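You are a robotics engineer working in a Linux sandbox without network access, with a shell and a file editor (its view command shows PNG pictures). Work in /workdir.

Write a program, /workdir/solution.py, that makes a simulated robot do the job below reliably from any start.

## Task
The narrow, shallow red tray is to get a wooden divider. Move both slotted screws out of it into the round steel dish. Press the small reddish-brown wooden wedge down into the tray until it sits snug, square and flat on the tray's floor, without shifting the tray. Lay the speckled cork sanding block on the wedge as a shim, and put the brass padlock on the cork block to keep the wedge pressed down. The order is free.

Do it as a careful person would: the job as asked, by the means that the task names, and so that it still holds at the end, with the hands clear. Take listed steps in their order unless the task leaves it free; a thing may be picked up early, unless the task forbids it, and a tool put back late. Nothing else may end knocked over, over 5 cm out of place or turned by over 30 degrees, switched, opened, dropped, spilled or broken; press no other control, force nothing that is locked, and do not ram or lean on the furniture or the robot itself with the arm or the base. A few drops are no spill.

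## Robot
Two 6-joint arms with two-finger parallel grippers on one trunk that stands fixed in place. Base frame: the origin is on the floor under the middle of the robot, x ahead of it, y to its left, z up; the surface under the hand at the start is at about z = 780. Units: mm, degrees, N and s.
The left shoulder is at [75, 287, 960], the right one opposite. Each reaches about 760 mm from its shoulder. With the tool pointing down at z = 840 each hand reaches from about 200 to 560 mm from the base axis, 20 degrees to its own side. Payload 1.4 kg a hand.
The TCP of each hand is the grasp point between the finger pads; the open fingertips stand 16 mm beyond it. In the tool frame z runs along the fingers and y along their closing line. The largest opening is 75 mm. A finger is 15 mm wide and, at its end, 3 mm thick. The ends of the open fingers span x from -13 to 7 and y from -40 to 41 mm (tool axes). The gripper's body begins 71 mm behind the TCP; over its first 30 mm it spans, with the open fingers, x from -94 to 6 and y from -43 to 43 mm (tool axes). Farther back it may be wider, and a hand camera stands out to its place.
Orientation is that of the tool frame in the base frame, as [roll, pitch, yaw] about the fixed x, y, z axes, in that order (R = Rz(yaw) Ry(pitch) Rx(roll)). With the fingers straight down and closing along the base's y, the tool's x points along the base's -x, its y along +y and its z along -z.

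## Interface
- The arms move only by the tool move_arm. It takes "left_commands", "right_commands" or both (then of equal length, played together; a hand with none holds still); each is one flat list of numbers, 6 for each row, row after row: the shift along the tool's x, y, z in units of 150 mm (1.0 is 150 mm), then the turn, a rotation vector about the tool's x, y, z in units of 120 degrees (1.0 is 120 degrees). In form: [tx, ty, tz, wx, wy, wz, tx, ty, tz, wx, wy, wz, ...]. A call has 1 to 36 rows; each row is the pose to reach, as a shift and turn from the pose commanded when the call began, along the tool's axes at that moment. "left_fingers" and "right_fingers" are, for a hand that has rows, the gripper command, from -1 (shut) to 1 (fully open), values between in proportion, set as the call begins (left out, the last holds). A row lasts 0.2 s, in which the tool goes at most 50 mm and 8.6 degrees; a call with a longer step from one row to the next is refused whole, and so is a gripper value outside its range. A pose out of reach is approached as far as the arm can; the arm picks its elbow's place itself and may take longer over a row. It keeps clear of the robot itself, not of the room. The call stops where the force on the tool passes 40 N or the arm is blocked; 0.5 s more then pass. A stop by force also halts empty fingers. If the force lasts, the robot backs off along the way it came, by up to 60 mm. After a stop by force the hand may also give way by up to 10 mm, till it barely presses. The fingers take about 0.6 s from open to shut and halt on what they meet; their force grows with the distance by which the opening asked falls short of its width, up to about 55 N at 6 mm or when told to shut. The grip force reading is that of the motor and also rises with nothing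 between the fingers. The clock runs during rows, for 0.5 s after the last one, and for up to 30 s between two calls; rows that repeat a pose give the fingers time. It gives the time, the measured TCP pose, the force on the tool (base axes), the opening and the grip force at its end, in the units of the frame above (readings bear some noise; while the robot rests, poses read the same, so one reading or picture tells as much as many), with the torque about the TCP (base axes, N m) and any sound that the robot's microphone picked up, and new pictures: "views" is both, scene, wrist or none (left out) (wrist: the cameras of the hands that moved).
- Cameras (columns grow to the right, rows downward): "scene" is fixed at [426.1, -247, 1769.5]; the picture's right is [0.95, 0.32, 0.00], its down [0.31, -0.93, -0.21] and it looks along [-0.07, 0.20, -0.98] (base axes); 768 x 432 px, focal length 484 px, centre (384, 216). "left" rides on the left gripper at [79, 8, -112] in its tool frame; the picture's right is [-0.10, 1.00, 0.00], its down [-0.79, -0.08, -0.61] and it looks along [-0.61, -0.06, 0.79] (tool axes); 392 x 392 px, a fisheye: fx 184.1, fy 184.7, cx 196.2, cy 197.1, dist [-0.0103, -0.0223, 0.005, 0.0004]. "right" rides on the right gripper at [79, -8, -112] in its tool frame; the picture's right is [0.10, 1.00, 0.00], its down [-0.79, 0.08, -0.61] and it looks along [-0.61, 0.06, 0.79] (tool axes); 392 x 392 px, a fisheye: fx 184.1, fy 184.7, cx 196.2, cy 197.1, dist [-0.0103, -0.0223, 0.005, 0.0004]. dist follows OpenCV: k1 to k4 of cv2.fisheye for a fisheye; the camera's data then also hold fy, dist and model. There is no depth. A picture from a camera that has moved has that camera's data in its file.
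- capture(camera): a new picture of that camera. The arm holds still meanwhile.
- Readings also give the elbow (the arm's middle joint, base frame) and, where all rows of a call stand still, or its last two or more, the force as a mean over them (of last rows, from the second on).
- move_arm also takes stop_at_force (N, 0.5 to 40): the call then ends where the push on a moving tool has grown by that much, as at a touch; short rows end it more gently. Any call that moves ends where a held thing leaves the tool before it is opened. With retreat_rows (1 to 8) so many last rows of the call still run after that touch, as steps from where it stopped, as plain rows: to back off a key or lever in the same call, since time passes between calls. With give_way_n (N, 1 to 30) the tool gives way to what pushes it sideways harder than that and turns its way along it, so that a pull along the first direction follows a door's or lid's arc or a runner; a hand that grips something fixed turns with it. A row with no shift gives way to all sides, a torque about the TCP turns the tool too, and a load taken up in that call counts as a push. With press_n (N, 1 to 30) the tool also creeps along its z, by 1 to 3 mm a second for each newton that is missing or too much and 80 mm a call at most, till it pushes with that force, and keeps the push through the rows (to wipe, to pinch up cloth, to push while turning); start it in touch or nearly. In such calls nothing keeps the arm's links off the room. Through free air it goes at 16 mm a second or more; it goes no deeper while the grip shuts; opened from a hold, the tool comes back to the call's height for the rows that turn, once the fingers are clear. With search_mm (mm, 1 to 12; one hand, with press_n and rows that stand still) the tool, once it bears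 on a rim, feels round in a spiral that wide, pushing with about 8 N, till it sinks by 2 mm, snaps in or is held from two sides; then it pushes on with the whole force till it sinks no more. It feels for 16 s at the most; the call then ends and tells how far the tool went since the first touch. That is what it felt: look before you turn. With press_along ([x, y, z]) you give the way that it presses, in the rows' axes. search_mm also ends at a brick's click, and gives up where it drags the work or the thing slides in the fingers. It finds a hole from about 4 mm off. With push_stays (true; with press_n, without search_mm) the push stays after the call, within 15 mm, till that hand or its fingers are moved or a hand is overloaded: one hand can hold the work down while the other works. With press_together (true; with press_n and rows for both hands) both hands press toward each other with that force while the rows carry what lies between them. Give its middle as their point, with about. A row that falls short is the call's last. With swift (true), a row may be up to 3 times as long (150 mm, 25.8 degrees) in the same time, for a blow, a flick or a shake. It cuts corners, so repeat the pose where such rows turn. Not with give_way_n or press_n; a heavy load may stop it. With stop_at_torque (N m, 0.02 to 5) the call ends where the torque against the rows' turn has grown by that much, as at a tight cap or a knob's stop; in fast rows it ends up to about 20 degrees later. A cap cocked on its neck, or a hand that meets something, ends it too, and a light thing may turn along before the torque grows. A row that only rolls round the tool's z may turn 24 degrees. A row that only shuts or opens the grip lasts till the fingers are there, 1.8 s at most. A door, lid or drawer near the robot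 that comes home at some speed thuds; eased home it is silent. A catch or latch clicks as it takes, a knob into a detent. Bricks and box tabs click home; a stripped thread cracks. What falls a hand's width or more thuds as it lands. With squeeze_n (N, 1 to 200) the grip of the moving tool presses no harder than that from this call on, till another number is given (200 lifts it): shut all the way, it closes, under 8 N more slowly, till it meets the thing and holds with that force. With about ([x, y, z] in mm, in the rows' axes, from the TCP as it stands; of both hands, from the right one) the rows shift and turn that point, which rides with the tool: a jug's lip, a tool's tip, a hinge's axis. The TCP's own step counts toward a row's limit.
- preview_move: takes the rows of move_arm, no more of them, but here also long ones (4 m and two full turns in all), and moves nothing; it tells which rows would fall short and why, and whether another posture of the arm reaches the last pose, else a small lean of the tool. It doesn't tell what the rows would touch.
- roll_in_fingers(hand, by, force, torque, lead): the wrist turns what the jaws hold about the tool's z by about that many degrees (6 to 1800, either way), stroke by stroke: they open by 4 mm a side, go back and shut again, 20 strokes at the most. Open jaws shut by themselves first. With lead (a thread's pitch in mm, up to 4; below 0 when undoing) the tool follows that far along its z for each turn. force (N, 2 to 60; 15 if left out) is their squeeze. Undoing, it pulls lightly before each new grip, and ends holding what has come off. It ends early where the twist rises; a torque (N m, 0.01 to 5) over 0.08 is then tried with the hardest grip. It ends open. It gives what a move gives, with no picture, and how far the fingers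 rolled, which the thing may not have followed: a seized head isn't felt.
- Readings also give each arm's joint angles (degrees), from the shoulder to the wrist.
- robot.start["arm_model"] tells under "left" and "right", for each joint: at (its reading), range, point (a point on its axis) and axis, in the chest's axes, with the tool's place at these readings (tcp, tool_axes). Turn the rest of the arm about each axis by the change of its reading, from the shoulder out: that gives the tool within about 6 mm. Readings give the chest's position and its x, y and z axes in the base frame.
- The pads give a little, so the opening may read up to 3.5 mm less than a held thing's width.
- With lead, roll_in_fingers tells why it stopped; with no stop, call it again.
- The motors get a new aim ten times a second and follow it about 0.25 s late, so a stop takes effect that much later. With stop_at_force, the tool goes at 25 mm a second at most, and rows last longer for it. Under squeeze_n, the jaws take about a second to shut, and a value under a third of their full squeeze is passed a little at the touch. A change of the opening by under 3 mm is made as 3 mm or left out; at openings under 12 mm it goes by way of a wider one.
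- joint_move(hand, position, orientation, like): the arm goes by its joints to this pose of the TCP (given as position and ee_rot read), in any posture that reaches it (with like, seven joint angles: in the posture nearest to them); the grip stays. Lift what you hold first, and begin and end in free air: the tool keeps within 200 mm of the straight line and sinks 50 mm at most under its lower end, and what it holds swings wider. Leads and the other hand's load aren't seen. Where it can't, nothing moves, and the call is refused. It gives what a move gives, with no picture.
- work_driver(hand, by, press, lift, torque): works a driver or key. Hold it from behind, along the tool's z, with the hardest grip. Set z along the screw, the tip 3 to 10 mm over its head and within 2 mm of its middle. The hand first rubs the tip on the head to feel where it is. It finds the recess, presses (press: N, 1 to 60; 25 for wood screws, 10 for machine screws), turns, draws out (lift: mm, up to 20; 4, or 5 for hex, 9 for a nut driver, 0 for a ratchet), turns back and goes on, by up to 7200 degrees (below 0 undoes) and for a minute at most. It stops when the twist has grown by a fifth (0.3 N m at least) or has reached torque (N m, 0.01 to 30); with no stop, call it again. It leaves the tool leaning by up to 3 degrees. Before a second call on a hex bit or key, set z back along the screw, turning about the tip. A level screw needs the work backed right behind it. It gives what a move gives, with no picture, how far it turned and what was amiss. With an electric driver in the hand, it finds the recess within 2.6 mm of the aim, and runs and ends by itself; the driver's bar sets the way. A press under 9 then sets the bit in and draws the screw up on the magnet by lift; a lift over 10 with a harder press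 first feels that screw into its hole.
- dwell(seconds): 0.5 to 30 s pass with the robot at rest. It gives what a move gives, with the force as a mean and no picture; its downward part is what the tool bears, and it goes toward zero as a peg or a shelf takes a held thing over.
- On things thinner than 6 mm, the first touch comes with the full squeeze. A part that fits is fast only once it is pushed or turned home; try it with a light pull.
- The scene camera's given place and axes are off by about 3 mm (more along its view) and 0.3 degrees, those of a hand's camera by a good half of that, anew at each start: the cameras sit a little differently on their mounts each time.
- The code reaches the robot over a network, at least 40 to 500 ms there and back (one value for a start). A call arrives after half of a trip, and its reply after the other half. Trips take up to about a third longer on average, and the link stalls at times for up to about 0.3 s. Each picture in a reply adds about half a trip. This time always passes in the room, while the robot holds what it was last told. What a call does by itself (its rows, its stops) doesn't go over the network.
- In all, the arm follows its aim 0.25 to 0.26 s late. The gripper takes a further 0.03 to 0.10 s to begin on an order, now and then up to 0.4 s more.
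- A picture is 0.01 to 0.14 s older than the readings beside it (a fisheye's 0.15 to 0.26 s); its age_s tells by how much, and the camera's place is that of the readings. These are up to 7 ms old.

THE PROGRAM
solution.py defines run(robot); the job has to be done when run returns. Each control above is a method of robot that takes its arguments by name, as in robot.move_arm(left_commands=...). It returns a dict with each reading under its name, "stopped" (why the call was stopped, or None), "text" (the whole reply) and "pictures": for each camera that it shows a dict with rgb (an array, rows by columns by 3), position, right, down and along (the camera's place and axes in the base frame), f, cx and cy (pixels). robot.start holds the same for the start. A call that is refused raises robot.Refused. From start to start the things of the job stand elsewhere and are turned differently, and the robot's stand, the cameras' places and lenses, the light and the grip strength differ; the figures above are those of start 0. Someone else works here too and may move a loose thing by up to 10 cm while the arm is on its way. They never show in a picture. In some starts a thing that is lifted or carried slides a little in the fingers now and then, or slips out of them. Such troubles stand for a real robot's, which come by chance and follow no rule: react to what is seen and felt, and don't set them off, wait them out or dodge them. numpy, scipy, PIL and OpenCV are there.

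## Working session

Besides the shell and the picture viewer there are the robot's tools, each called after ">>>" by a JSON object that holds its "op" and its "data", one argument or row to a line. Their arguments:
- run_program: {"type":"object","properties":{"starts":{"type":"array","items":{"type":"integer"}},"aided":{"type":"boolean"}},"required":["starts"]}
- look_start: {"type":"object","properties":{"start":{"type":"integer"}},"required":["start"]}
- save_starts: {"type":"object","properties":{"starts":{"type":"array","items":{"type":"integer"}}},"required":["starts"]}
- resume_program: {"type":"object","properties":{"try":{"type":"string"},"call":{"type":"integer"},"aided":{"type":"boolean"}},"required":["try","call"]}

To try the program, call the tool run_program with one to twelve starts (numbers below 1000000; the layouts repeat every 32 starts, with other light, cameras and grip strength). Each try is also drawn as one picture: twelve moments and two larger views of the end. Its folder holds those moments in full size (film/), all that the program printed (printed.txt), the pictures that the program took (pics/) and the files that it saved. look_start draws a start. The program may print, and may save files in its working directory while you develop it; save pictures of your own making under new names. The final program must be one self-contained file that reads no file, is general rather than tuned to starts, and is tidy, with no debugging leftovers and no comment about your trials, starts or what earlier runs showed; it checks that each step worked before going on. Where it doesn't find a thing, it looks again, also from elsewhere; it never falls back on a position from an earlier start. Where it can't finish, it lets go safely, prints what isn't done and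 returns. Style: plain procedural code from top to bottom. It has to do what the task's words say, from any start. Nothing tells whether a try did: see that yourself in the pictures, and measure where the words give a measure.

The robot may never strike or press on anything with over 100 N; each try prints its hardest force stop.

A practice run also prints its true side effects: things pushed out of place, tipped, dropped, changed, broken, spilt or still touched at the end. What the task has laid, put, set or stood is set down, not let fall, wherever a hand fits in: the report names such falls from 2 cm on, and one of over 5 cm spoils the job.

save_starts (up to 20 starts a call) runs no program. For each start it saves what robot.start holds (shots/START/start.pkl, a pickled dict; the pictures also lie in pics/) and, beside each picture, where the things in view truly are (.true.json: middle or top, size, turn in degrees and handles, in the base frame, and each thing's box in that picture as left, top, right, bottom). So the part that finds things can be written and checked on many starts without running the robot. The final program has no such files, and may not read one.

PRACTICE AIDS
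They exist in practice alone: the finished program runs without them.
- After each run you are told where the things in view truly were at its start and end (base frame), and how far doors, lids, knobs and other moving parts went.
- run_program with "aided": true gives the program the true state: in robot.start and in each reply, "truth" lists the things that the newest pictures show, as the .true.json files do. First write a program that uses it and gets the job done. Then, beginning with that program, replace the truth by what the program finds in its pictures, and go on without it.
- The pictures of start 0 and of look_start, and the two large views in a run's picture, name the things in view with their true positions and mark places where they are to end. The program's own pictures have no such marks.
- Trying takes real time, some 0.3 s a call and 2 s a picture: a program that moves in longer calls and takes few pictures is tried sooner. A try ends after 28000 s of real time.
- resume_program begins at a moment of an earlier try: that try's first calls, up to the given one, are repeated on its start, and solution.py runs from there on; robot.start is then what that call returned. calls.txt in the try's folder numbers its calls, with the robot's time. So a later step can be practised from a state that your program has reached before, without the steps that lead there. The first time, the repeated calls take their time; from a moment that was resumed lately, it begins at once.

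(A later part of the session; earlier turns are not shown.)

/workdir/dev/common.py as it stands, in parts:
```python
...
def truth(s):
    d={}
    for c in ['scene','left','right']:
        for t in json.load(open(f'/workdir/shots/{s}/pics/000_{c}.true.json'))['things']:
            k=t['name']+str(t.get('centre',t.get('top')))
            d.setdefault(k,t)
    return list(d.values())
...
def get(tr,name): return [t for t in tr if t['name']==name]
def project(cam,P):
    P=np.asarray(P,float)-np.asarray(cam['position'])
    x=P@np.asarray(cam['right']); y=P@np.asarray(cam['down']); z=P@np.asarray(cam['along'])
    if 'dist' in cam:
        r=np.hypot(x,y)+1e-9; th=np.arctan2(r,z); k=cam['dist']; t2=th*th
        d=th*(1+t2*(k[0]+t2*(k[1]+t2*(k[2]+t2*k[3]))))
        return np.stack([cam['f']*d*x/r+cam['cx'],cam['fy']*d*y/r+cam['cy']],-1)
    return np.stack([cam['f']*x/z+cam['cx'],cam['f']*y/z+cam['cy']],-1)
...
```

View /tmp/m.png

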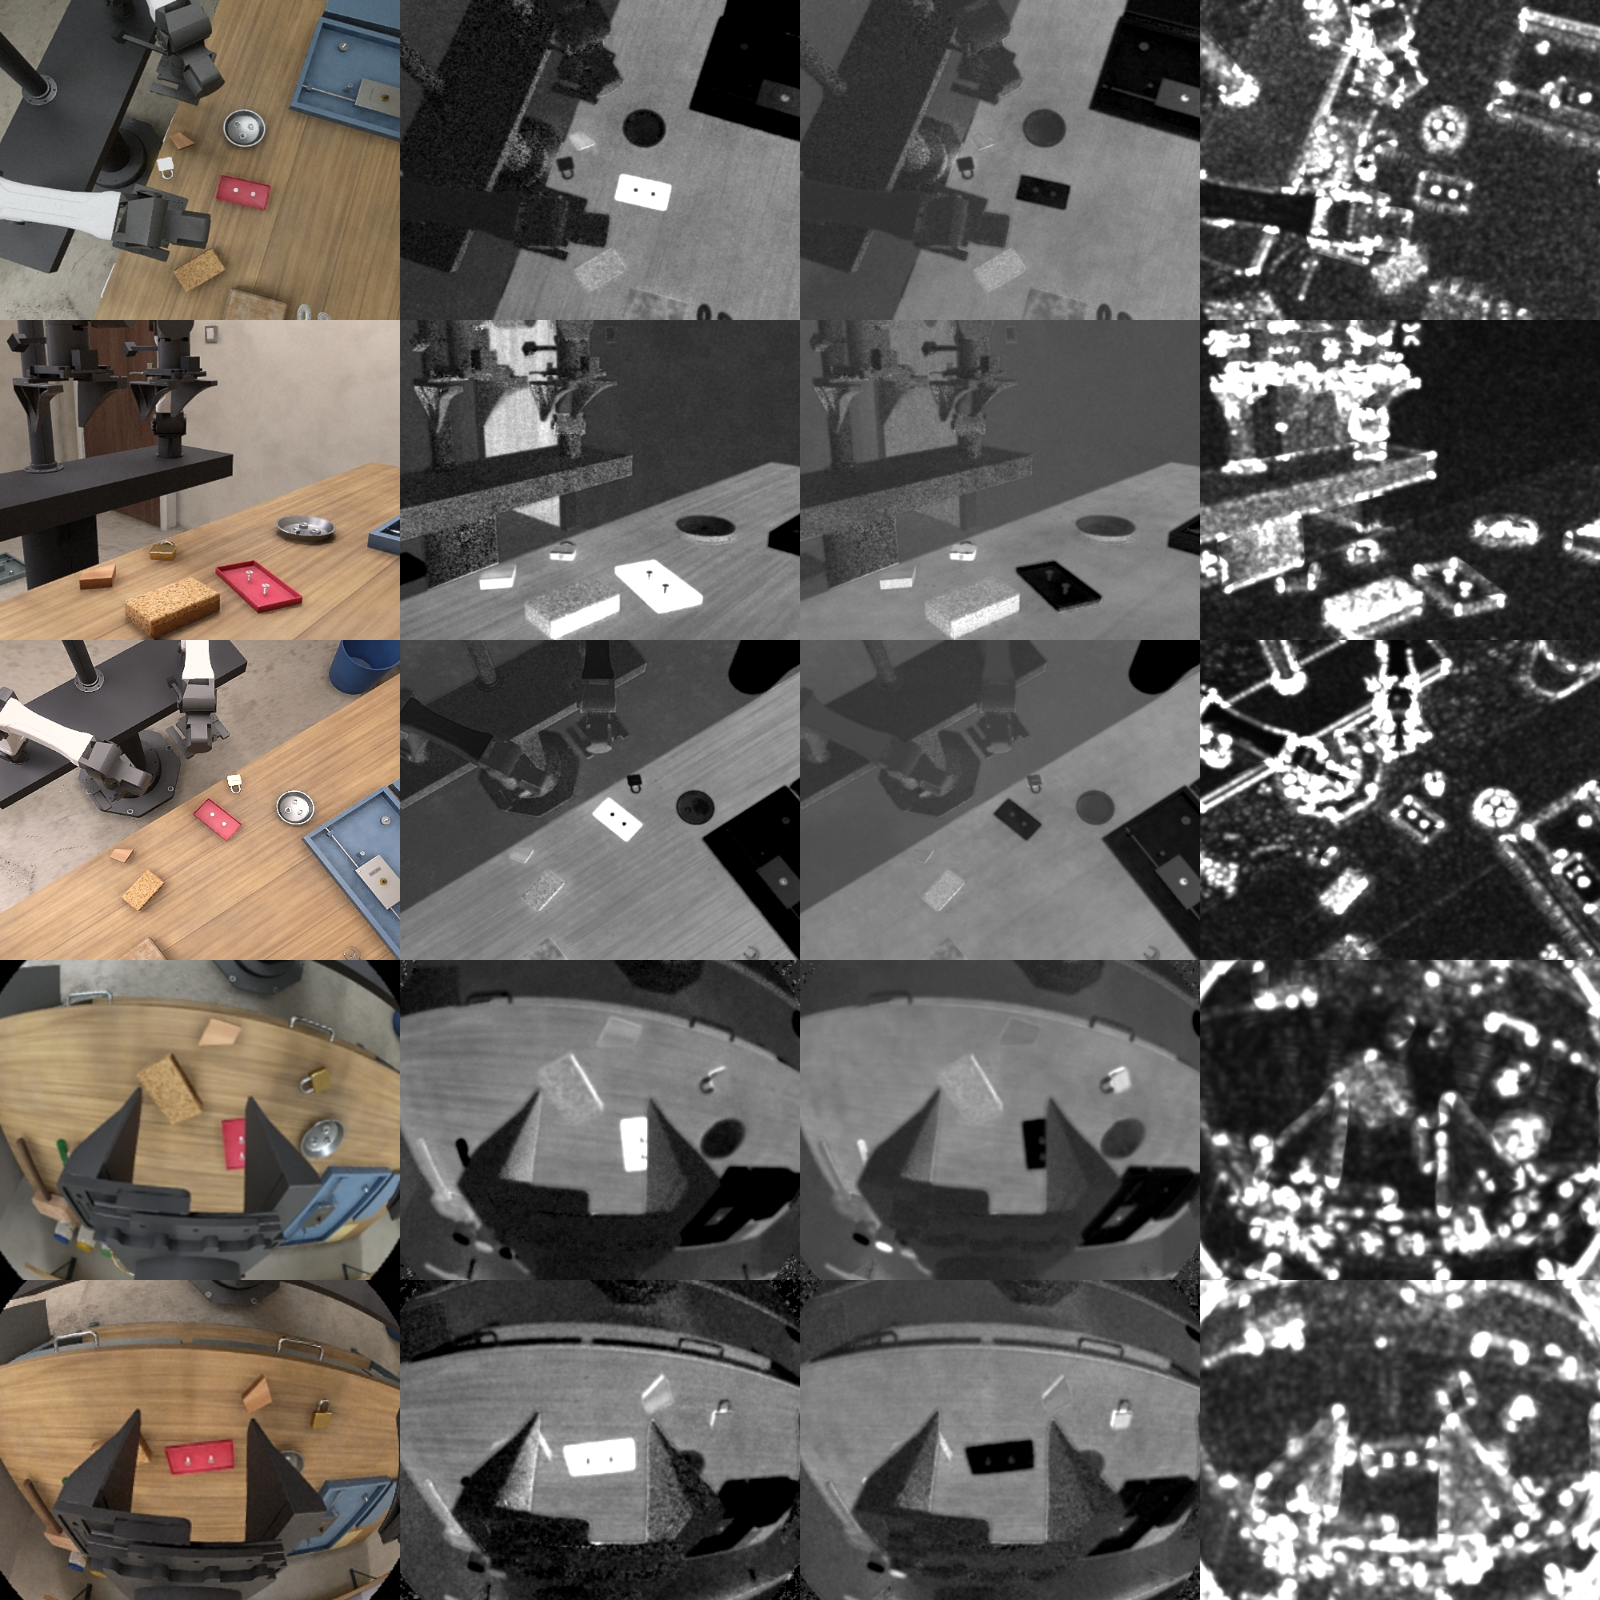

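```bash
mkdir -p /workdir/src; cd /workdir/src; cat > a_geom.py <<'EOF'
import cv2
import numpy as np
from scipy.spatial.transform import Rotation

# Units are mm and degrees. A pose is a 4 x 4 matrix in the base frame.
BENCH = 780.0
UP = np.array([0.0, 0.0, 1.0])


# ---------------------------------------------------------------- geometry

def turn(vector):
    return Rotation.from_rotvec(vector, degrees=True).as_matrix()


def turn_of(matrix):
    return Rotation.from_matrix(matrix).as_rotvec(degrees=True)


def pose(position=(0, 0, 0), yaw=0.0, axes=None):
    result = np.eye(4)
    result[:3, :3] = turn(UP * yaw) if axes is None else axes
    result[:3, 3] = position
    return result


def yaw_of(frame):
    return np.degrees(np.arctan2(frame[1, 0] - frame[0, 1], frame[0, 0] + frame[1, 1]))


def wrap(angle, period=360.0):
    return (angle + period / 2) % period - period / 2


def carry(frame, points):
    return np.asarray(points, float) @ frame[:3, :3].T + frame[:3, 3]


def nudged(frame, change):
    """The pose shifted by change[:3] and turned about its own origin by change[3:]."""
    return pose(frame[:3, 3] + change[:3], axes=turn(change[3:]) @ frame[:3, :3])


def change_between(old, new):
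    return np.r_[new[:3, 3] - old[:3, 3], turn_of(new[:3, :3] @ old[:3, :3].T)]


def unit(vectors):
    return vectors / np.maximum(np.linalg.norm(vectors, axis=-1, keepdims=True), 1e-9)


# ---------------------------------------------------------------- shapes of the things

def rectangle(length, width, x=0.0, y=0.0):
    return np.array([[-1, -1], [1, -1], [1, 1], [-1, 1]]) * [length / 2, width / 2] + [x, y]


def circle(radius, count=24):
    angles = np.arange(count) * 2 * np.pi / count
    return radius * np.c_[np.cos(angles), np.sin(angles)]


def level(outline, z):
    return np.c_[outline, np.full(len(outline), float(z))]


def solid(outline, low, high):
    """A convex prism as the half spaces normal . point <= offset."""
    along = unit(np.roll(outline, -1, 0) - outline)
    sides = np.c_[along[:, 1], -along[:, 0], np.zeros(len(outline))]
    return np.vstack([sides, UP, -UP]), np.r_[(sides[:, :2] * outline).sum(1), high, -low]


def edge_pieces(start, end, face, other_face, crease, step, trim=1.0):
    """An edge cut in pieces: middle, half length, both faces' normals, and whether it shows inside the outline."""
    length = np.linalg.norm(end - start)
    count = max(1, int(round((length - 2 * trim) / step)))
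    half = (end - start) / length * (length - 2 * trim) / count / 2
    first = start + (end - start) / length * trim
    return [np.r_[first + half * (2 * i + 1), half, face, other_face, crease] for i in range(count)]


def prism(outline, height, creases, step, trim=1.0):
    sides = solid(outline, 0, 0)[0][:-2]
    top, foot = level(outline, height / 2), level(outline, -height / 2)
    edges = []
    for i in range(len(outline)):
        j = (i + 1) % len(outline)
        edges += edge_pieces(top[i], top[j], sides[i], UP, creases, step, trim)
        edges += edge_pieces(foot[i], foot[j], sides[i], -UP, creases, step, trim)
        edges += edge_pieces(foot[j], top[j], sides[i], sides[j], creases, step, trim)
    return {"outline": outline, "height": height, "edges": np.array(edges), "corners": np.vstack([top, foot]),
            "solids": [solid(outline, -height / 2, height / 2)]}


def make_shapes():
    tray = prism(rectangle(130, 70), 12, False, 8)
    tray["solids"] = [solid(rectangle(130, 70), -6, -2)]
    for wall in (rectangle(130, 3, 0, 33.5), rectangle(130, 3, 0, -33.5),
                 rectangle(3, 70, 63.5, 0), rectangle(3, 70, -63.5, 0)):
        tray["solids"].append(solid(wall, -6, 6))

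    dish = prism(circle(55), 20, False, 14, 0)
    rim = dish["edges"][dish["edges"][:, 11] > 0.5]
    rim[:, 12] = True
    dish.update(edges=rim, corners=level(circle(55), 10))

    wedge = prism(np.array([[-29, -22.5], [21, -11.5], [29, 17.5], [-17, 22.5]]), 18, True, 6)

    cork = prism(rectangle(110, 62), 30, False, 11, 3)

    padlock = prism(rectangle(40, 35), 15, False, 6, 3)
    bow = np.radians(np.arange(0, 181, 30))
    padlock["shackle"] = level(np.vstack([[[12, 21], [12, 26], [-12, 21], [-12, 26]],
                                          np.c_[12 * np.cos(bow), 30 + 12 * np.sin(bow)]]), 0)
    return {"tray": tray, "dish": dish, "wedge": wedge, "cork": cork, "padlock": padlock}


SHAPES = make_shapes()
EOF
cat > b_see.py <<'EOF'


# ---------------------------------------------------------------- pictures

def project(view, points):
    """Pixels of points given in the base frame."""
    frame = view["pose"]
    x, y, z = np.moveaxis((np.asarray(points, float) - frame[:3, 3]) @ frame[:3, :3], -1, 0)
    if view["dist"] is None:
        scale = 1 / np.maximum(z, 1e-3)
    else:
        radius = np.hypot(x, y) + 1e-9
        angle = np.arctan2(radius, z)
        scale = angle * np.polyval(np.r_[view["dist"][::-1], 1], np.minimum(angle, 1.6) ** 2) / radius
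    return np.stack([x * scale, y * scale], -1) * view["focal"] + view["centre"]


def rays(view, pixels):
    """Directions in the base frame along which pixels look."""
    flat = (np.asarray(pixels, float) - view["centre"]) / view["focal"]
    if view["dist"] is None:
        local = np.concatenate([flat, np.ones(flat.shape[:-1] + (1,))], -1)
    else:
        radius = np.linalg.norm(flat, axis=-1, keepdims=True)
        angle = radius
        for _ in range(6):
            angle = radius / np.polyval(np.r_[view["dist"][::-1], 1], np.minimum(angle, 1.6) ** 2)
        local = np.concatenate([unit(flat) * np.sin(angle), np.cos(angle)], -1)
    return unit(local @ view["pose"][:3, :3].T)


def on_plane(view, pixels, z):
    origin, ways = view["pose"][:3, 3], rays(view, pixels)
    return origin + ways * ((z - origin[2]) / np.minimum(ways[..., 2:], -1e-3))


def sample(image, pixels):
    flat = np.clip(pixels, -10, 5000).astype(np.float32).reshape(-1, pixels.shape[-2], 2)
    values = cv2.remap(image, flat, None, cv2.INTER_LINEAR)
    return values.reshape(pixels.shape[:-1] + image.shape[2:])


def ramp(values, zero, one):
    return np.clip((values - zero) / (one - zero), 0, 1)


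def bench_grid(step, z=BENCH):
    x, y = np.meshgrid(np.arange(150, 800, step), np.arange(-560, 560, step))
    return np.stack([x, y, np.full(x.shape, z)], -1).astype(float)


def make_view(picture, frame=None, covered=None):
    """A picture with its colours taken relative to the bench's wood, and a map of likeness for each material."""
    if frame is None:
        frame = pose(picture["position"], axes=np.array([picture[k] for k in ("right", "down", "along")]).T)
    rgb = np.asarray(picture["rgb"], np.float32)
    view = {"pose": frame, "dist": None if picture.get("dist") is None else np.asarray(picture["dist"], float),
            "focal": np.array([picture["f"], picture.get("fy", picture["f"])], float),
            "centre": np.array([picture["cx"], picture["cy"]], float) - 0.5, "rgb": rgb}
    rows, columns = np.indices(rgb.shape[:2])
    free = np.ones(rgb.shape[:2], bool)
    if view["dist"] is not None:
        free = np.hypot(columns - view["centre"][0], rows - view["centre"][1]) < min(rgb.shape[:2]) / 2 - 5
    if covered is not None:
        free &= ~covered
    view["free"] = free.astype(np.float32)

    smooth = cv2.GaussianBlur(rgb, (0, 0), 0.8)
    logs = np.log(smooth + 8)
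    red, yellow = logs[..., 0] - logs[..., 1], logs[..., 1] - logs[..., 2]
    spots = on_plane(view, np.stack([columns, rows], -1), BENCH)
    wood = free & (abs(spots[..., 0] - 550) < 350) & (abs(spots[..., 1]) < 500)
    wood &= (red > 0.06) & (red < 0.32) & (yellow > 0.1) & (yellow < 0.42) & (smooth[..., 0] > 50)
    bench = np.median(smooth[wood], 0) if wood.sum() > 200 else np.array([170.0, 140.0, 108.0])

    light = logs.mean(-1) - np.log(bench + 8).mean()
    red, yellow = red - np.log((bench[0] + 8) / (bench[1] + 8)), yellow - np.log((bench[1] + 8) / (bench[2] + 8))
    rose, rich = red - 0.6 * yellow, yellow + 0.6 * red
    plain = (wood & (abs(rose) < 0.035) & (abs(rich) < 0.1)).astype(np.float32)
    share = cv2.blur(plain, (81, 81)) + 0.05
    rose, rich = [(tint - cv2.blur(tint * plain, (81, 81)) / share).astype(np.float32) for tint in (rose, rich)]
    lit = ramp(light, -1.4, -0.9)
    steel = ramp(rich, -0.12, -0.24) * ramp(abs(rose), 0.2, 0.1) * ramp(rich, -0.65, -0.5)
    view["like"] = {
        "tray": ramp(rose, 0.3, 0.55) * lit,
        "dish": steel * lit,
        "wedge": ramp(rose, 0.02, 0.05) * ramp(rose, 0.4, 0.25) * ramp(rich, -0.14, -0.06) * lit,
        "cork": ramp(rich, 0.03, 0.09) * ramp(rose, 0.3, 0.2) * lit,
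        "padlock": np.maximum(ramp(rose, -0.035, -0.075) * ramp(rich, -0.3, -0.2) * lit,
                              ramp(smooth[..., :2].min(-1), 225, 245)),
        "shackle": steel}
    mix = np.array([[1 / 3, 1 / 3, 1 / 3], [4, -6.4, 2.4], [1.2, 0.8, -2]])
    view["colour"] = (cv2.GaussianBlur(rgb, (0, 0), 0.6) / bench @ mix.T).astype(np.float32)
    return view


def hidden(points, eye, name, things):
    """Which of the points have another thing between them and the eye."""
    blocked = np.zeros(len(points), bool)
    for other, frame in things.items():
        if other == name:
            continue
        inverse = np.linalg.inv(frame)
        start = carry(inverse, eye)
        ways = carry(inverse, points) - start
        for normals, offsets in SHAPES[other]["solids"]:
            slope, room = ways @ normals.T, offsets + 1.0 - normals @ start
            at = room / np.where(abs(slope) < 1e-9, 1e-9, slope)
            enter = np.where(slope < 0, at, 0).max(1)
            leave = np.where(slope >= 0, at, 1).min(1)
            blocked |= (enter < leave) & (enter < 0.99)
    return blocked


def seen_edges(view, name, frame, things):
    """The pieces of a thing's edges that the view shows: places, pixels, half lengths and outward normals."""
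    edges, eye = SHAPES[name]["edges"], view["pose"][:3, 3]
    towards = carry(np.linalg.inv(frame), eye) - edges[:, :3]
    first, second = (towards * edges[:, 6:9]).sum(1) > 0, (towards * edges[:, 9:12]).sum(1) > 0
    keep = (first ^ second) | (first & second & (edges[:, 12] > 0))
    edges, outline = edges[keep], (first ^ second)[keep] | (name == "dish")
    points = carry(frame, edges[:, :3])
    pixels = project(view, points)
    half = project(view, carry(frame, edges[:, :3] + edges[:, 3:6])) - pixels
    normal = unit(half[:, ::-1] * [1, -1])
    normal *= np.sign(((pixels - project(view, carry(frame, SHAPES[name]["corners"].mean(0)))) * normal).sum(1))[:, None]
    keep = ~hidden(points, eye, name, things) & (np.linalg.norm(half, axis=1) > 0.15)
    return points[keep], pixels[keep], half[keep], normal[keep], outline[keep]


def edge_profiles(view, pixels, half, normal, reach):
    """Strength of the colour step across each piece, at offsets up to reach pixels from it."""
    offsets = np.arange(-reach - 0.75, reach + 0.8, 0.25)
    along = np.array([-0.8, -0.4, 0, 0.4, 0.8])
    spots = (pixels[:, None, None] + half[:, None, None] * along[:, None, None]
             + normal[:, None, None] * offsets[:, None])
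    colour = sample(view["colour"], spots).mean(1)
    strength = np.linalg.norm(colour[:, 6:] - colour[:, :-6], axis=-1)
    return offsets[3:-3], strength, sample(view["free"], spots).min((1, 2)) > 0.99


def edge_offsets(view, pixels, half, normal, reach):
    """How far along its normal each piece really lies, and a weight that is zero where no edge is seen."""
    offsets, strength, free = edge_profiles(view, pixels, half, normal, reach + 0.5)
    peak = np.zeros(strength.shape, bool)
    peak[:, 1:-1] = (strength[:, 1:-1] >= strength[:, :-2]) & (strength[:, 1:-1] > strength[:, 2:])
    merit = peak * np.sqrt(strength) * np.exp(-0.5 * (offsets / reach) ** 2)
    best, rows = np.clip(merit.argmax(1), 1, len(offsets) - 2), np.arange(len(pixels))
    before, top, after = strength[rows, best - 1], strength[rows, best], strength[rows, best + 1]
    fine = np.clip(0.5 * (before - after) / np.minimum(before - 2 * top + after, -1e-6), -1, 1)
    weight = ramp(top, 0.04, 0.2) * (merit.max(1) > 0) * free
    return offsets[best] + 0.25 * fine, weight, free


def pixel_slopes(view, points, normal):
    """Pixels that a point moves along its normal for each mm along x, y and z."""
    moved = project(view, points[:, None] + 0.1 * np.eye(3)) - project(view, points)[:, None]
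    return (moved * normal[:, None]).sum(-1) / 0.1


def fit(view, things, slack, camera_slack=None, pivot=None, held=None, shifts=None, reaches=(3, 2, 2, 1.5, 1.5)):
    """Moves the things named in slack, and the camera about pivot, until their edges lie on the picture's.

    Each slack is six standard deviations, of shift and turn. The held thing moves with the camera. Shifts are
    pixels by which things are already known to be off. Gives the new view and things, the camera's change,
    and for each thing the share of its visible edges that were met and how many these are.
    """
    names = list(slack)
    spread = np.concatenate([np.zeros(6) if camera_slack is None else camera_slack] + [slack[n] for n in names])
    spread = np.maximum(spread, 1e-3)
    anchor = pose(view["pose"][:3, 3] if pivot is None else pivot)
    change = np.zeros(len(spread))
    now, placed, met = dict(view), dict(things), {}
    targets = {n: project(view, carry(things[n], SHAPES[n]["corners"])) + s for n, s in (shifts or {}).items()}
    for reach in [None] * 3 * bool(targets) + list(reaches):
        rows, misses, weights = [np.zeros((0, len(change)))], [np.zeros(0)], [np.zeros(0)]
        for index, name in enumerate(names):
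            if reach is None and name not in targets:
                continue
            if reach is None:
                points = np.repeat(carry(placed[name], SHAPES[name]["corners"]), 2, 0)
                normal = np.tile(np.eye(2), (len(points) // 2, 1))
                miss = ((np.repeat(targets[name], 2, 0) - project(now, points)) * normal).sum(1)
                weight = np.full(len(points), 2 / len(points))
            else:
                points, pixels, half, normal, _ = seen_edges(now, name, placed[name], placed)
                met[name] = (0.0, 0)
                if not len(points):
                    continue
                miss, weight, free = edge_offsets(now, pixels, half, normal, reach)
                met[name] = (float(((abs(miss) < 1) * np.sqrt(weight)).sum() / max(free.sum(), 1)), int(free.sum()))
                weight = weight * np.minimum(np.linalg.norm(half, axis=1) / 2, 1) / 0.5 ** 2
                weight = weight / (1 + (miss / (0.4 * reach)) ** 2) ** 2
            slope = pixel_slopes(now, points, normal)
            row = np.zeros((len(points), len(change)))
            row[:, 6 * index + 6:6 * index + 12] = np.c_[slope, np.radians(np.cross(points - placed[name][:3, 3], slope))]
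            if name != held:
                row[:, :6] = -np.c_[slope, np.radians(np.cross(points - anchor[:3, 3] - change[:3], slope))]
            rows.append(row)
            misses.append(miss)
            weights.append(weight)
        rows, misses, weights = np.vstack(rows), np.concatenate(misses), np.concatenate(weights)
        change += np.linalg.solve((rows.T * weights) @ rows + np.diag(spread ** -2.0),
                                  (rows.T * weights) @ misses - change / spread ** 2)
        motion = nudged(anchor, change[:6]) @ np.linalg.inv(anchor)
        now["pose"] = motion @ view["pose"]
        for index, name in enumerate(names):
            placed[name] = nudged(things[name], change[6 * index + 6:6 * index + 12])
            if name == held:
                placed[name] = motion @ placed[name]
    return now, placed, change[:6], met


def likeness(view, name, frame, things, shifts):
    """How well the thing fits the picture, from 0 to about 1, at each of these shifts in pixels."""
    points, pixels, half, normal, outline = seen_edges(view, name, frame, things)
    if outline.sum() < 4:
        return np.zeros(len(shifts))

    def mean_at(image, spots, least):
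        spots = spots + shifts[:, None]
        free = sample(view["free"], spots)
        return (sample(image, spots) * free).sum(1) / np.maximum(free.sum(1), least * spots.shape[1])

    shape = SHAPES[name]
    top = level(shape["outline"][::max(1, len(shape["outline"]) // 8)], shape["height"] / 2)
    face = carry(frame, np.vstack([top * [k, k, 1] for k in (0.25, 0.6)] + [(top + np.roll(top, 1, 0)) * [0.35, 0.35, 0.5]]))
    face = face[~hidden(face, view["pose"][:3, 3], name, things)]
    like = view["like"][name]
    within = mean_at(like, np.vstack([(pixels - 1.5 * normal)[outline], project(view, face)]), 0.5)
    around = mean_at(like, (pixels + 2.5 * normal)[outline], 0.5)
    spots = pixels + shifts[:, None]
    step = np.linalg.norm(sample(view["colour"], spots + normal) - sample(view["colour"], spots - normal), axis=-1)
    free = sample(view["free"], spots)
    edges = (ramp(step, 0.04, 0.25) * free).sum(1) / np.maximum(free.sum(1), 0.5 * len(pixels))
    score = 0.6 * (within - around) + 0.4 * edges
    if name == "padlock":
        score = 0.75 * score + 0.25 * mean_at(view["like"]["shackle"], project(view, carry(frame, shape["shackle"])), 0.5)
    return score


def pixel_grid(reach, step=1.0):
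    line = np.arange(-round(reach / step), round(reach / step) + 1) * step
    return np.stack(np.meshgrid(line, line), -1).reshape(-1, 2)


def best_shift(view, name, frame, things, reach):
    shifts = pixel_grid(reach, max(1.0, reach / 12))
    scores = likeness(view, name, frame, things, shifts)
    shifts = shifts[scores.argmax()] + pixel_grid(2, 0.5)
    scores = likeness(view, name, frame, things, shifts)
    return scores.max(), shifts[scores.argmax()]


def blobs(view, name, z, near, radius, count):
    """Places on the plane z where a patch of the thing's colour and size stands out."""
    grid = bench_grid(3, z)
    pixels = project(view, grid)
    like = sample(view["like"][name] * view["free"], pixels)
    size = np.sqrt(cv2.contourArea(SHAPES[name]["outline"].astype(np.float32))) / 3
    score = cv2.GaussianBlur(like, (0, 0), 0.3 * size) - cv2.GaussianBlur(like, (0, 0), 0.8 * size)
    if near is not None:
        score[np.linalg.norm(grid[..., :2] - near[:2], axis=-1) > radius] = 0
    peaks = (score == cv2.dilate(score, np.ones((int(size), int(size))))) & (score > 0.08)
    return grid[peaks][np.argsort(-score[peaks])[:count]]


FLAT = np.array([1, 1, 0, 0, 0, 1.0])
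YAW_RANGE = {"tray": 180, "dish": 1, "wedge": 360, "cork": 180, "padlock": 360}


def search(view, name, things, near=None, radius=0.0, floor=BENCH):
    """The best pose for a thing lying flat on the plane floor anywhere in the view, and its likeness."""
    z = floor + SHAPES[name]["height"] / 2
    trials = []
    for spot in blobs(view, name, z, near, radius, 5):
        middle = project(view, spot)
        scale = view["focal"][0] / np.linalg.norm(spot - view["pose"][:3, 3])
        reach = scale * (9 if name in ("wedge", "padlock") else 18)
        shifts = pixel_grid(reach, max(1.0, reach / 6))
        for yaw in range(0, YAW_RANGE[name], 10):
            scores = likeness(view, name, pose(spot, yaw), things, shifts)
            trials.append((scores.max(), pose(on_plane(view, middle + shifts[scores.argmax()], z), yaw)))
    best = (0.0, None)
    for _, frame in sorted(trials, key=lambda trial: -trial[0])[:6]:
        frame = fit(view, {**things, name: frame}, {name: 10 * FLAT})[1][name]
        score = likeness(view, name, frame, things, np.zeros((1, 2)))[0]
        if score > best[0]:
            best = (score, frame)
    return best
EOF
cd ../dev; cat > lib.py <<'EOF'
import sys,glob,types,json,pickle,numpy as np,cv2
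np.set_printoptions(precision=2,suppress=True,linewidth=200)
def load():
    m=types.ModuleType('sol'); src=''.join(open(f).read() for f in sorted(glob.glob('/workdir/src/[a-y]_*.py')))
    open('/tmp/sol_all.py','w').write(src)
    exec(compile(src,'/tmp/sol_all.py','exec'),m.__dict__); return m
S=load()
from common import truth,start,get,reading,campose
NAMES={'red screw tray':'tray','steel dish':'dish','wood offcut':'wedge','sanding block':'cork','padlock':'padlock'}
def true_things(tr):
    o={}
    for t in tr:
        if t['name'] in NAMES:
            n=NAMES[t['name']]; T=S.pose(t['centre'],t['yaw'])
            if n=='padlock': T=T@S.pose([0,-13.5,0.5])
            o[n]=T
    return o
def draw(view,things,k=3,col=(0,255,0),im=None):
    if im is None: im=cv2.resize(view['rgb'][:,:,::-1].astype(np.uint8),None,fx=k,fy=k,interpolation=cv2.INTER_CUBIC)
    for n,T in things.items():
        if n not in S.SHAPES or T is None: continue
        P,px,half,nr,ol=S.seen_edges(view,n,T,{a:b for a,b in things.items() if a in S.SHAPES and b is not None})
        for p,h in zip(px,half):
            a=((p-.7*h+.5)*k-.5)*16; b=((p+.7*h+.5)*k-.5)*16
            if abs(a).max()<1e6: cv2.line(im,tuple(int(v) for v in a),tuple(int(v) for v in b),col,1,cv2.LINE_AA,4)
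        if n=='padlock':
            for p in S.project(view,S.carry(T,S.SHAPES[n]['shackle'])):
                if abs(p).max()<1e4: cv2.circle(im,tuple(int(v) for v in (p+.5)*k),1,col,-1)
    return im
def sheet(ims,cols,path='/tmp/m.png'):
    ims=list(ims)
    while len(ims)%cols: ims.append(np.zeros_like(ims[0]))
    cv2.imwrite(path,np.vstack([np.hstack(ims[i:i+cols]) for i in range(0,len(ims),cols)]))
EOF
cat > t_scene.py <<'EOF'
from lib import *
import time
for s in range(32):
    t0=time.time()
    st=start(s); tt=true_things(truth(s)); v=S.make_view(st['pictures']['scene'])
    found={}; o=f'{s:2d}'
    for n in ['tray','dish','cork','wedge','padlock']:
        sc,T=S.search(v,n,found)
        if T is None: o+=f' | {n} none'; continue
        found[n]=T; d=T[:3,3]-tt[n][:3,3]; dy=S.wrap(S.yaw_of(T)-S.yaw_of(tt[n]),S.YAW_RANGE[n])
        o+=f' | {n[:3]} {sc:.2f} {d[0]:5.1f} {d[1]:5.1f} {dy:5.1f}'
    print(o,f'{time.time()-t0:.1f}s')
EOF
python3 t_scene.py
```

```text
 0 | tra 0.99  -4.1   0.9  -0.1 | dis 1.00  -3.3   0.1   0.0 | cor 0.81  -6.3   1.6  -1.0 | wed 0.94  -3.0   1.3  -0.3 | pad 0.49 -43.9  -6.1 -109.8 0.5s
 1 | tra 0.99   4.0   0.9  -0.2 | dis 1.00   3.6   0.2  -0.0 | cor 0.67   5.5   1.3  -0.8 | wed 0.84   3.6   0.5  -1.0 | pad 0.81 216.4 -14.3 126.5 0.5s
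 2 | tra 1.00  -0.3  -5.8  -0.8 | dis 1.00   0.9  -4.3  -0.0 | cor 0.81  -3.9  -6.0  -0.0 | wed 0.83  -2.0  -5.7  -0.2 | pad 0.93  -2.4  -5.1  -2.6 0.6s
 3 | tra 0.93   1.1  -0.7  -0.1 | dis 1.00   3.2  -1.3   0.0 | cor 0.61   5.0  -1.6   2.8 | wed 0.87   1.8  -2.4  -0.1 | pad 0.83   1.1  -1.4   0.5 0.4s
 4 | tra 0.99   0.5  -2.9  -0.1 | dis 1.00   0.8  -1.5   0.0 | cor 0.83   0.1  -1.7   2.0 | wed 0.91  -0.1  -2.5   0.7 | pad 0.85  -2.1  -2.2   1.5 0.5s
 5 | tra 0.89  -0.3   5.0   1.1 | dis 1.00   2.0   2.4   0.0 | cor 0.63   2.8   5.0   1.7 | wed 0.88   0.8   5.0   0.4 | pad 0.89   1.2   5.8  -0.6 0.6s
 6 | tra 0.91  -2.3  -1.2   0.7 | dis 0.99  -0.7  -1.0  -0.0 | cor 0.58  -1.1  -3.2   1.0 | wed 0.79  -3.0  -1.0   1.7 | pad 0.76  -5.2  -0.2   1.0 0.5s
 7 | tra 0.80   1.6  -0.8  -0.4 | dis 1.00   6.2  -0.9  -0.0 | cor 0.72   2.1  -0.4  -0.8 | wed 0.88   1.3  -1.3  -3.3 | pad 0.94   2.3  -0.1   3.0 0.5s
 8 | tra 0.81  -2.8   2.3  -2.4 | dis 1.00   0.6   1.3   0.0 | cor 0.61   1.6   3.2   0.4 | wed 0.88  -0.8   2.2   1.2 | pad 0.86  -2.0   2.0   1.3 0.6s
 9 | tra 1.00 -10.4   3.5  -0.1 | dis 1.00  -9.4   2.8   0.0 | cor 0.91 -10.9   4.4   1.2 | wed 0.88 -11.3   3.8   0.7 | pad 0.61 -12.6   5.1   0.5 0.5s
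10 | tra 0.90  -2.3   1.1  -0.5 | dis 1.00  -0.4   0.8   0.0 | cor 0.44  31.0  -8.0 -87.8 | wed 0.71  -1.7   0.6  -0.1 | pad 0.87  -3.3   2.0  -4.7 0.5s
11 | tra 0.99   1.1   3.2  -0.1 | dis 1.00   0.4   3.2  -0.0 | cor 0.85   1.5   4.8   0.8 | wed 0.97   1.4   4.5  -0.0 | pad 0.89  -0.1   3.1  -1.5 0.5s
12 | tra 0.83  -3.7   4.5  -0.2 | dis 1.00  -1.1   2.5   0.0 | cor 0.68   3.2   2.8   2.3 | wed 0.83  -4.2   3.4  -1.5 | pad 0.78  -4.6   5.1   1.5 0.5s
13 | tra 1.00  -3.2  -0.7   0.2 | dis 1.00  -3.5  -1.1   0.0 | cor 0.83  -3.6   0.4  -0.2 | wed 0.88  -3.0  -0.5  -1.3 | pad 0.80 158.2 -65.6 130.6 0.5s
14 | tra 0.86  -1.3  -4.5   0.9 | dis 1.00   0.9  -5.9   0.0 | cor 0.52  -0.1  -1.4  -0.3 | wed 0.92  -1.4  -3.3  -0.6 | pad 0.80  -0.4  -4.0   1.3 0.4s
15 | tra 1.00   1.0   5.8  -0.5 | dis 1.00   1.6   5.1   0.0 | cor 0.85   1.3   5.5  -2.2 | wed 0.90   0.4   6.1  -1.7 | pad 0.85 180.7 121.4 -34.8 0.4s
16 | tra 0.99   2.5  -5.2   0.3 | dis 1.00   2.7  -4.3   0.0 | cor 0.85   2.7  -4.8   1.6 | wed 0.87   1.6  -4.6  -1.1 | pad 0.94   1.5  -3.6   0.7 0.5s
17 | tra 0.99 -14.7   0.1  -0.3 | dis 1.00 -14.9   0.9  -0.0 | cor 0.67 -14.1  -0.1   0.1 | wed 0.79 -14.5   0.4   0.1 | pad 0.98 -15.1   0.9  -1.7 0.5s
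18 | tra 0.84   2.5   1.0  -1.8 | dis 1.00   4.2  -1.6   0.0 | cor 0.45   4.5  -1.3   4.1 | wed 0.93   4.2   0.1   0.2 | pad 0.94   2.4   0.1   0.5 0.5s
19 | tra 0.99   2.0   0.4  -0.3 | dis 1.00   2.6   1.0  -0.0 | cor 0.70   2.1   0.9   0.1 | wed 0.93   2.2   1.1   0.6 | pad 0.73 147.8 -59.5  43.3 0.6s
20 | tra 0.99  -2.2  -0.7   0.3 | dis 1.00  -1.1  -1.0  -0.0 | cor 0.73  -2.5  -1.0  -0.4 | wed 0.85  -2.4  -0.6  -1.6 | pad 0.92  -1.4   0.3  -1.8 0.5s
21 | tra 0.90   0.9  -5.7   0.3 | dis 1.00   3.0  -8.7   0.0 | cor 0.53  -0.3  -5.4  -0.1 | wed 0.77   2.3  -5.6  -0.7 | pad 0.80   1.6  -5.9   3.9 0.5s
22 | tra 0.78   5.4   6.9  -0.4 | dis 0.99   9.9   4.9   0.0 | cor 0.50  12.3   7.8   1.9 | wed 0.87   8.4   7.6  -0.4 | pad 0.81   8.8   8.1   2.1 0.5s
23 | tra 0.84  -0.8   8.5   0.3 | dis 0.99  -0.4   8.4  -0.0 | cor 0.49   0.8   0.7   3.8 | wed 0.92  -2.5   7.7  -0.0 | pad 0.96  -0.8  10.7  -1.2 0.5s
24 | tra 0.90  -3.3   5.2   0.9 | dis 1.00  -2.8   2.9   0.0 | cor 0.32  16.7 -52.8  60.2 | wed 0.81  -3.2   2.5   0.8 | pad 0.69  -5.3   4.3   3.6 0.5s
25 | tra 1.00   0.2   1.7  -0.6 | dis 1.00   0.6   1.2  -0.0 | cor 0.82  -2.1   3.1  -0.9 | wed 0.74  -0.1   1.9  -1.2 | pad 0.88  46.4 254.4 -138.0 0.5s
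26 | tra 1.00  -0.7   2.5   0.3 | dis 1.00  -0.4   3.7   0.0 | cor 0.69  -0.1   1.8   0.8 | wed 0.90  -2.0   3.8  -0.8 | pad 0.87  -0.2   4.8  -2.2 0.6s
27 | tra 0.77   2.2  -1.6  -0.4 | dis 1.00   3.4  -4.9   0.0 | cor 0.38  30.1 -16.1 -87.2 | wed 0.69   2.3  -1.3   3.4 | pad 0.79   1.9  -2.1   3.5 0.5s
28 | tra 1.00  -1.4   2.4   0.0 | dis 1.00  -0.4   4.6   0.0 | cor 0.77  -3.1   3.0   0.2 | wed 0.88  -4.7   2.3  -0.5 | pad 0.91  -1.4   4.3  -1.4 0.5s
29 | tra 0.93   6.9  -4.2   0.4 | dis 1.00   6.7  -5.7  -0.0 | cor 0.64   7.7  -3.3   0.7 | wed 0.86   8.5  -3.8   3.0 | pad 0.96   6.7  -4.5   2.5 0.5s
30 | tra 0.99   0.5   7.1   0.6 | dis 1.00  -0.6   7.8   0.0 | cor 0.71   0.2   8.1   0.1 | wed 0.86  -0.0   6.1   0.8 | pad 0.92  -0.6   5.2   0.5 0.5s
31 | tra 0.88  -1.4  -2.6   1.5 | dis 0.99  -0.8  -8.3   0.0 | cor 0.52   2.1  -3.5   0.1 | wed 0.90  -0.2  -1.8   2.7 | pad 0.80  -0.8  -1.8   6.6 0.5s
```

```bash
cd /workdir/dev; cat > t_over.py <<'EOF'
from lib import *
ims=[]
for s in [24,27,10,8]:
    st=start(s); tt=true_things(truth(s)); v=S.make_view(st['pictures']['scene'])
    sh={n:S.best_shift(v,n,tt[n],tt,8)[1] for n in ['tray','dish','wedge']}
    v2,pl,ch,met=S.fit(v,tt,{n:0.3*S.FLAT for n in tt},np.array([3,3,5,.3,.3,.3]),shifts=sh)
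    print(s,ch,met)
    im=draw(v2,pl,4)
    for n in ['tray','cork','wedge','padlock']:
        u,w=(S.project(v2,pl[n][:3,3])*4).astype(int); r=240 if n in('tray','cork') else 130
        p=cv2.copyMakeBorder(im,300,300,300,300,cv2.BORDER_CONSTANT)
        ims.append(cv2.resize(p[w+300-r*3//4:w+300+r*3//4,u+300-r:u+300+r],(400,300),interpolation=cv2.INTER_AREA))
sheet(ims,4)
EOF
python3 t_over.py
```

```text
24 [ 0.59 -3.5  -0.14 -0.01 -0.09 -0.14] {'dish': (0.875, 24), 'wedge': (0.9115731811523438, 50), 'cork': (0.44427591959635415, 30), 'padlock': (0.8742444698627179, 26), 'tray': (0.78, 50)}
27 [ 2.98 -1.3   3.66  0.21 -0.13  0.18] {'dish': (0.9166666666666666, 24), 'wedge': (0.9314190864562988, 40), 'cork': (0.37682628631591797, 32), 'padlock': (0.8421629392183744, 26), 'tray': (0.48, 50)}
10 [-0.33 -0.59  1.85  0.11 -0.21  0.14] {'dish': (1.0, 24), 'wedge': (0.9781703948974609, 48), 'cork': (0.5885671377182007, 32), 'padlock': (0.9615384615384616, 26), 'tray': (1.0, 50)}
8 [-0.04 -0.78  4.65  0.05 -0.25  0.16] {'dish': (1.0, 24), 'wedge': (0.9642007446289063, 50), 'cork': (0.49767768383026123, 32), 'padlock': (0.8047723770141602, 26), 'tray': (0.48, 50)}
```

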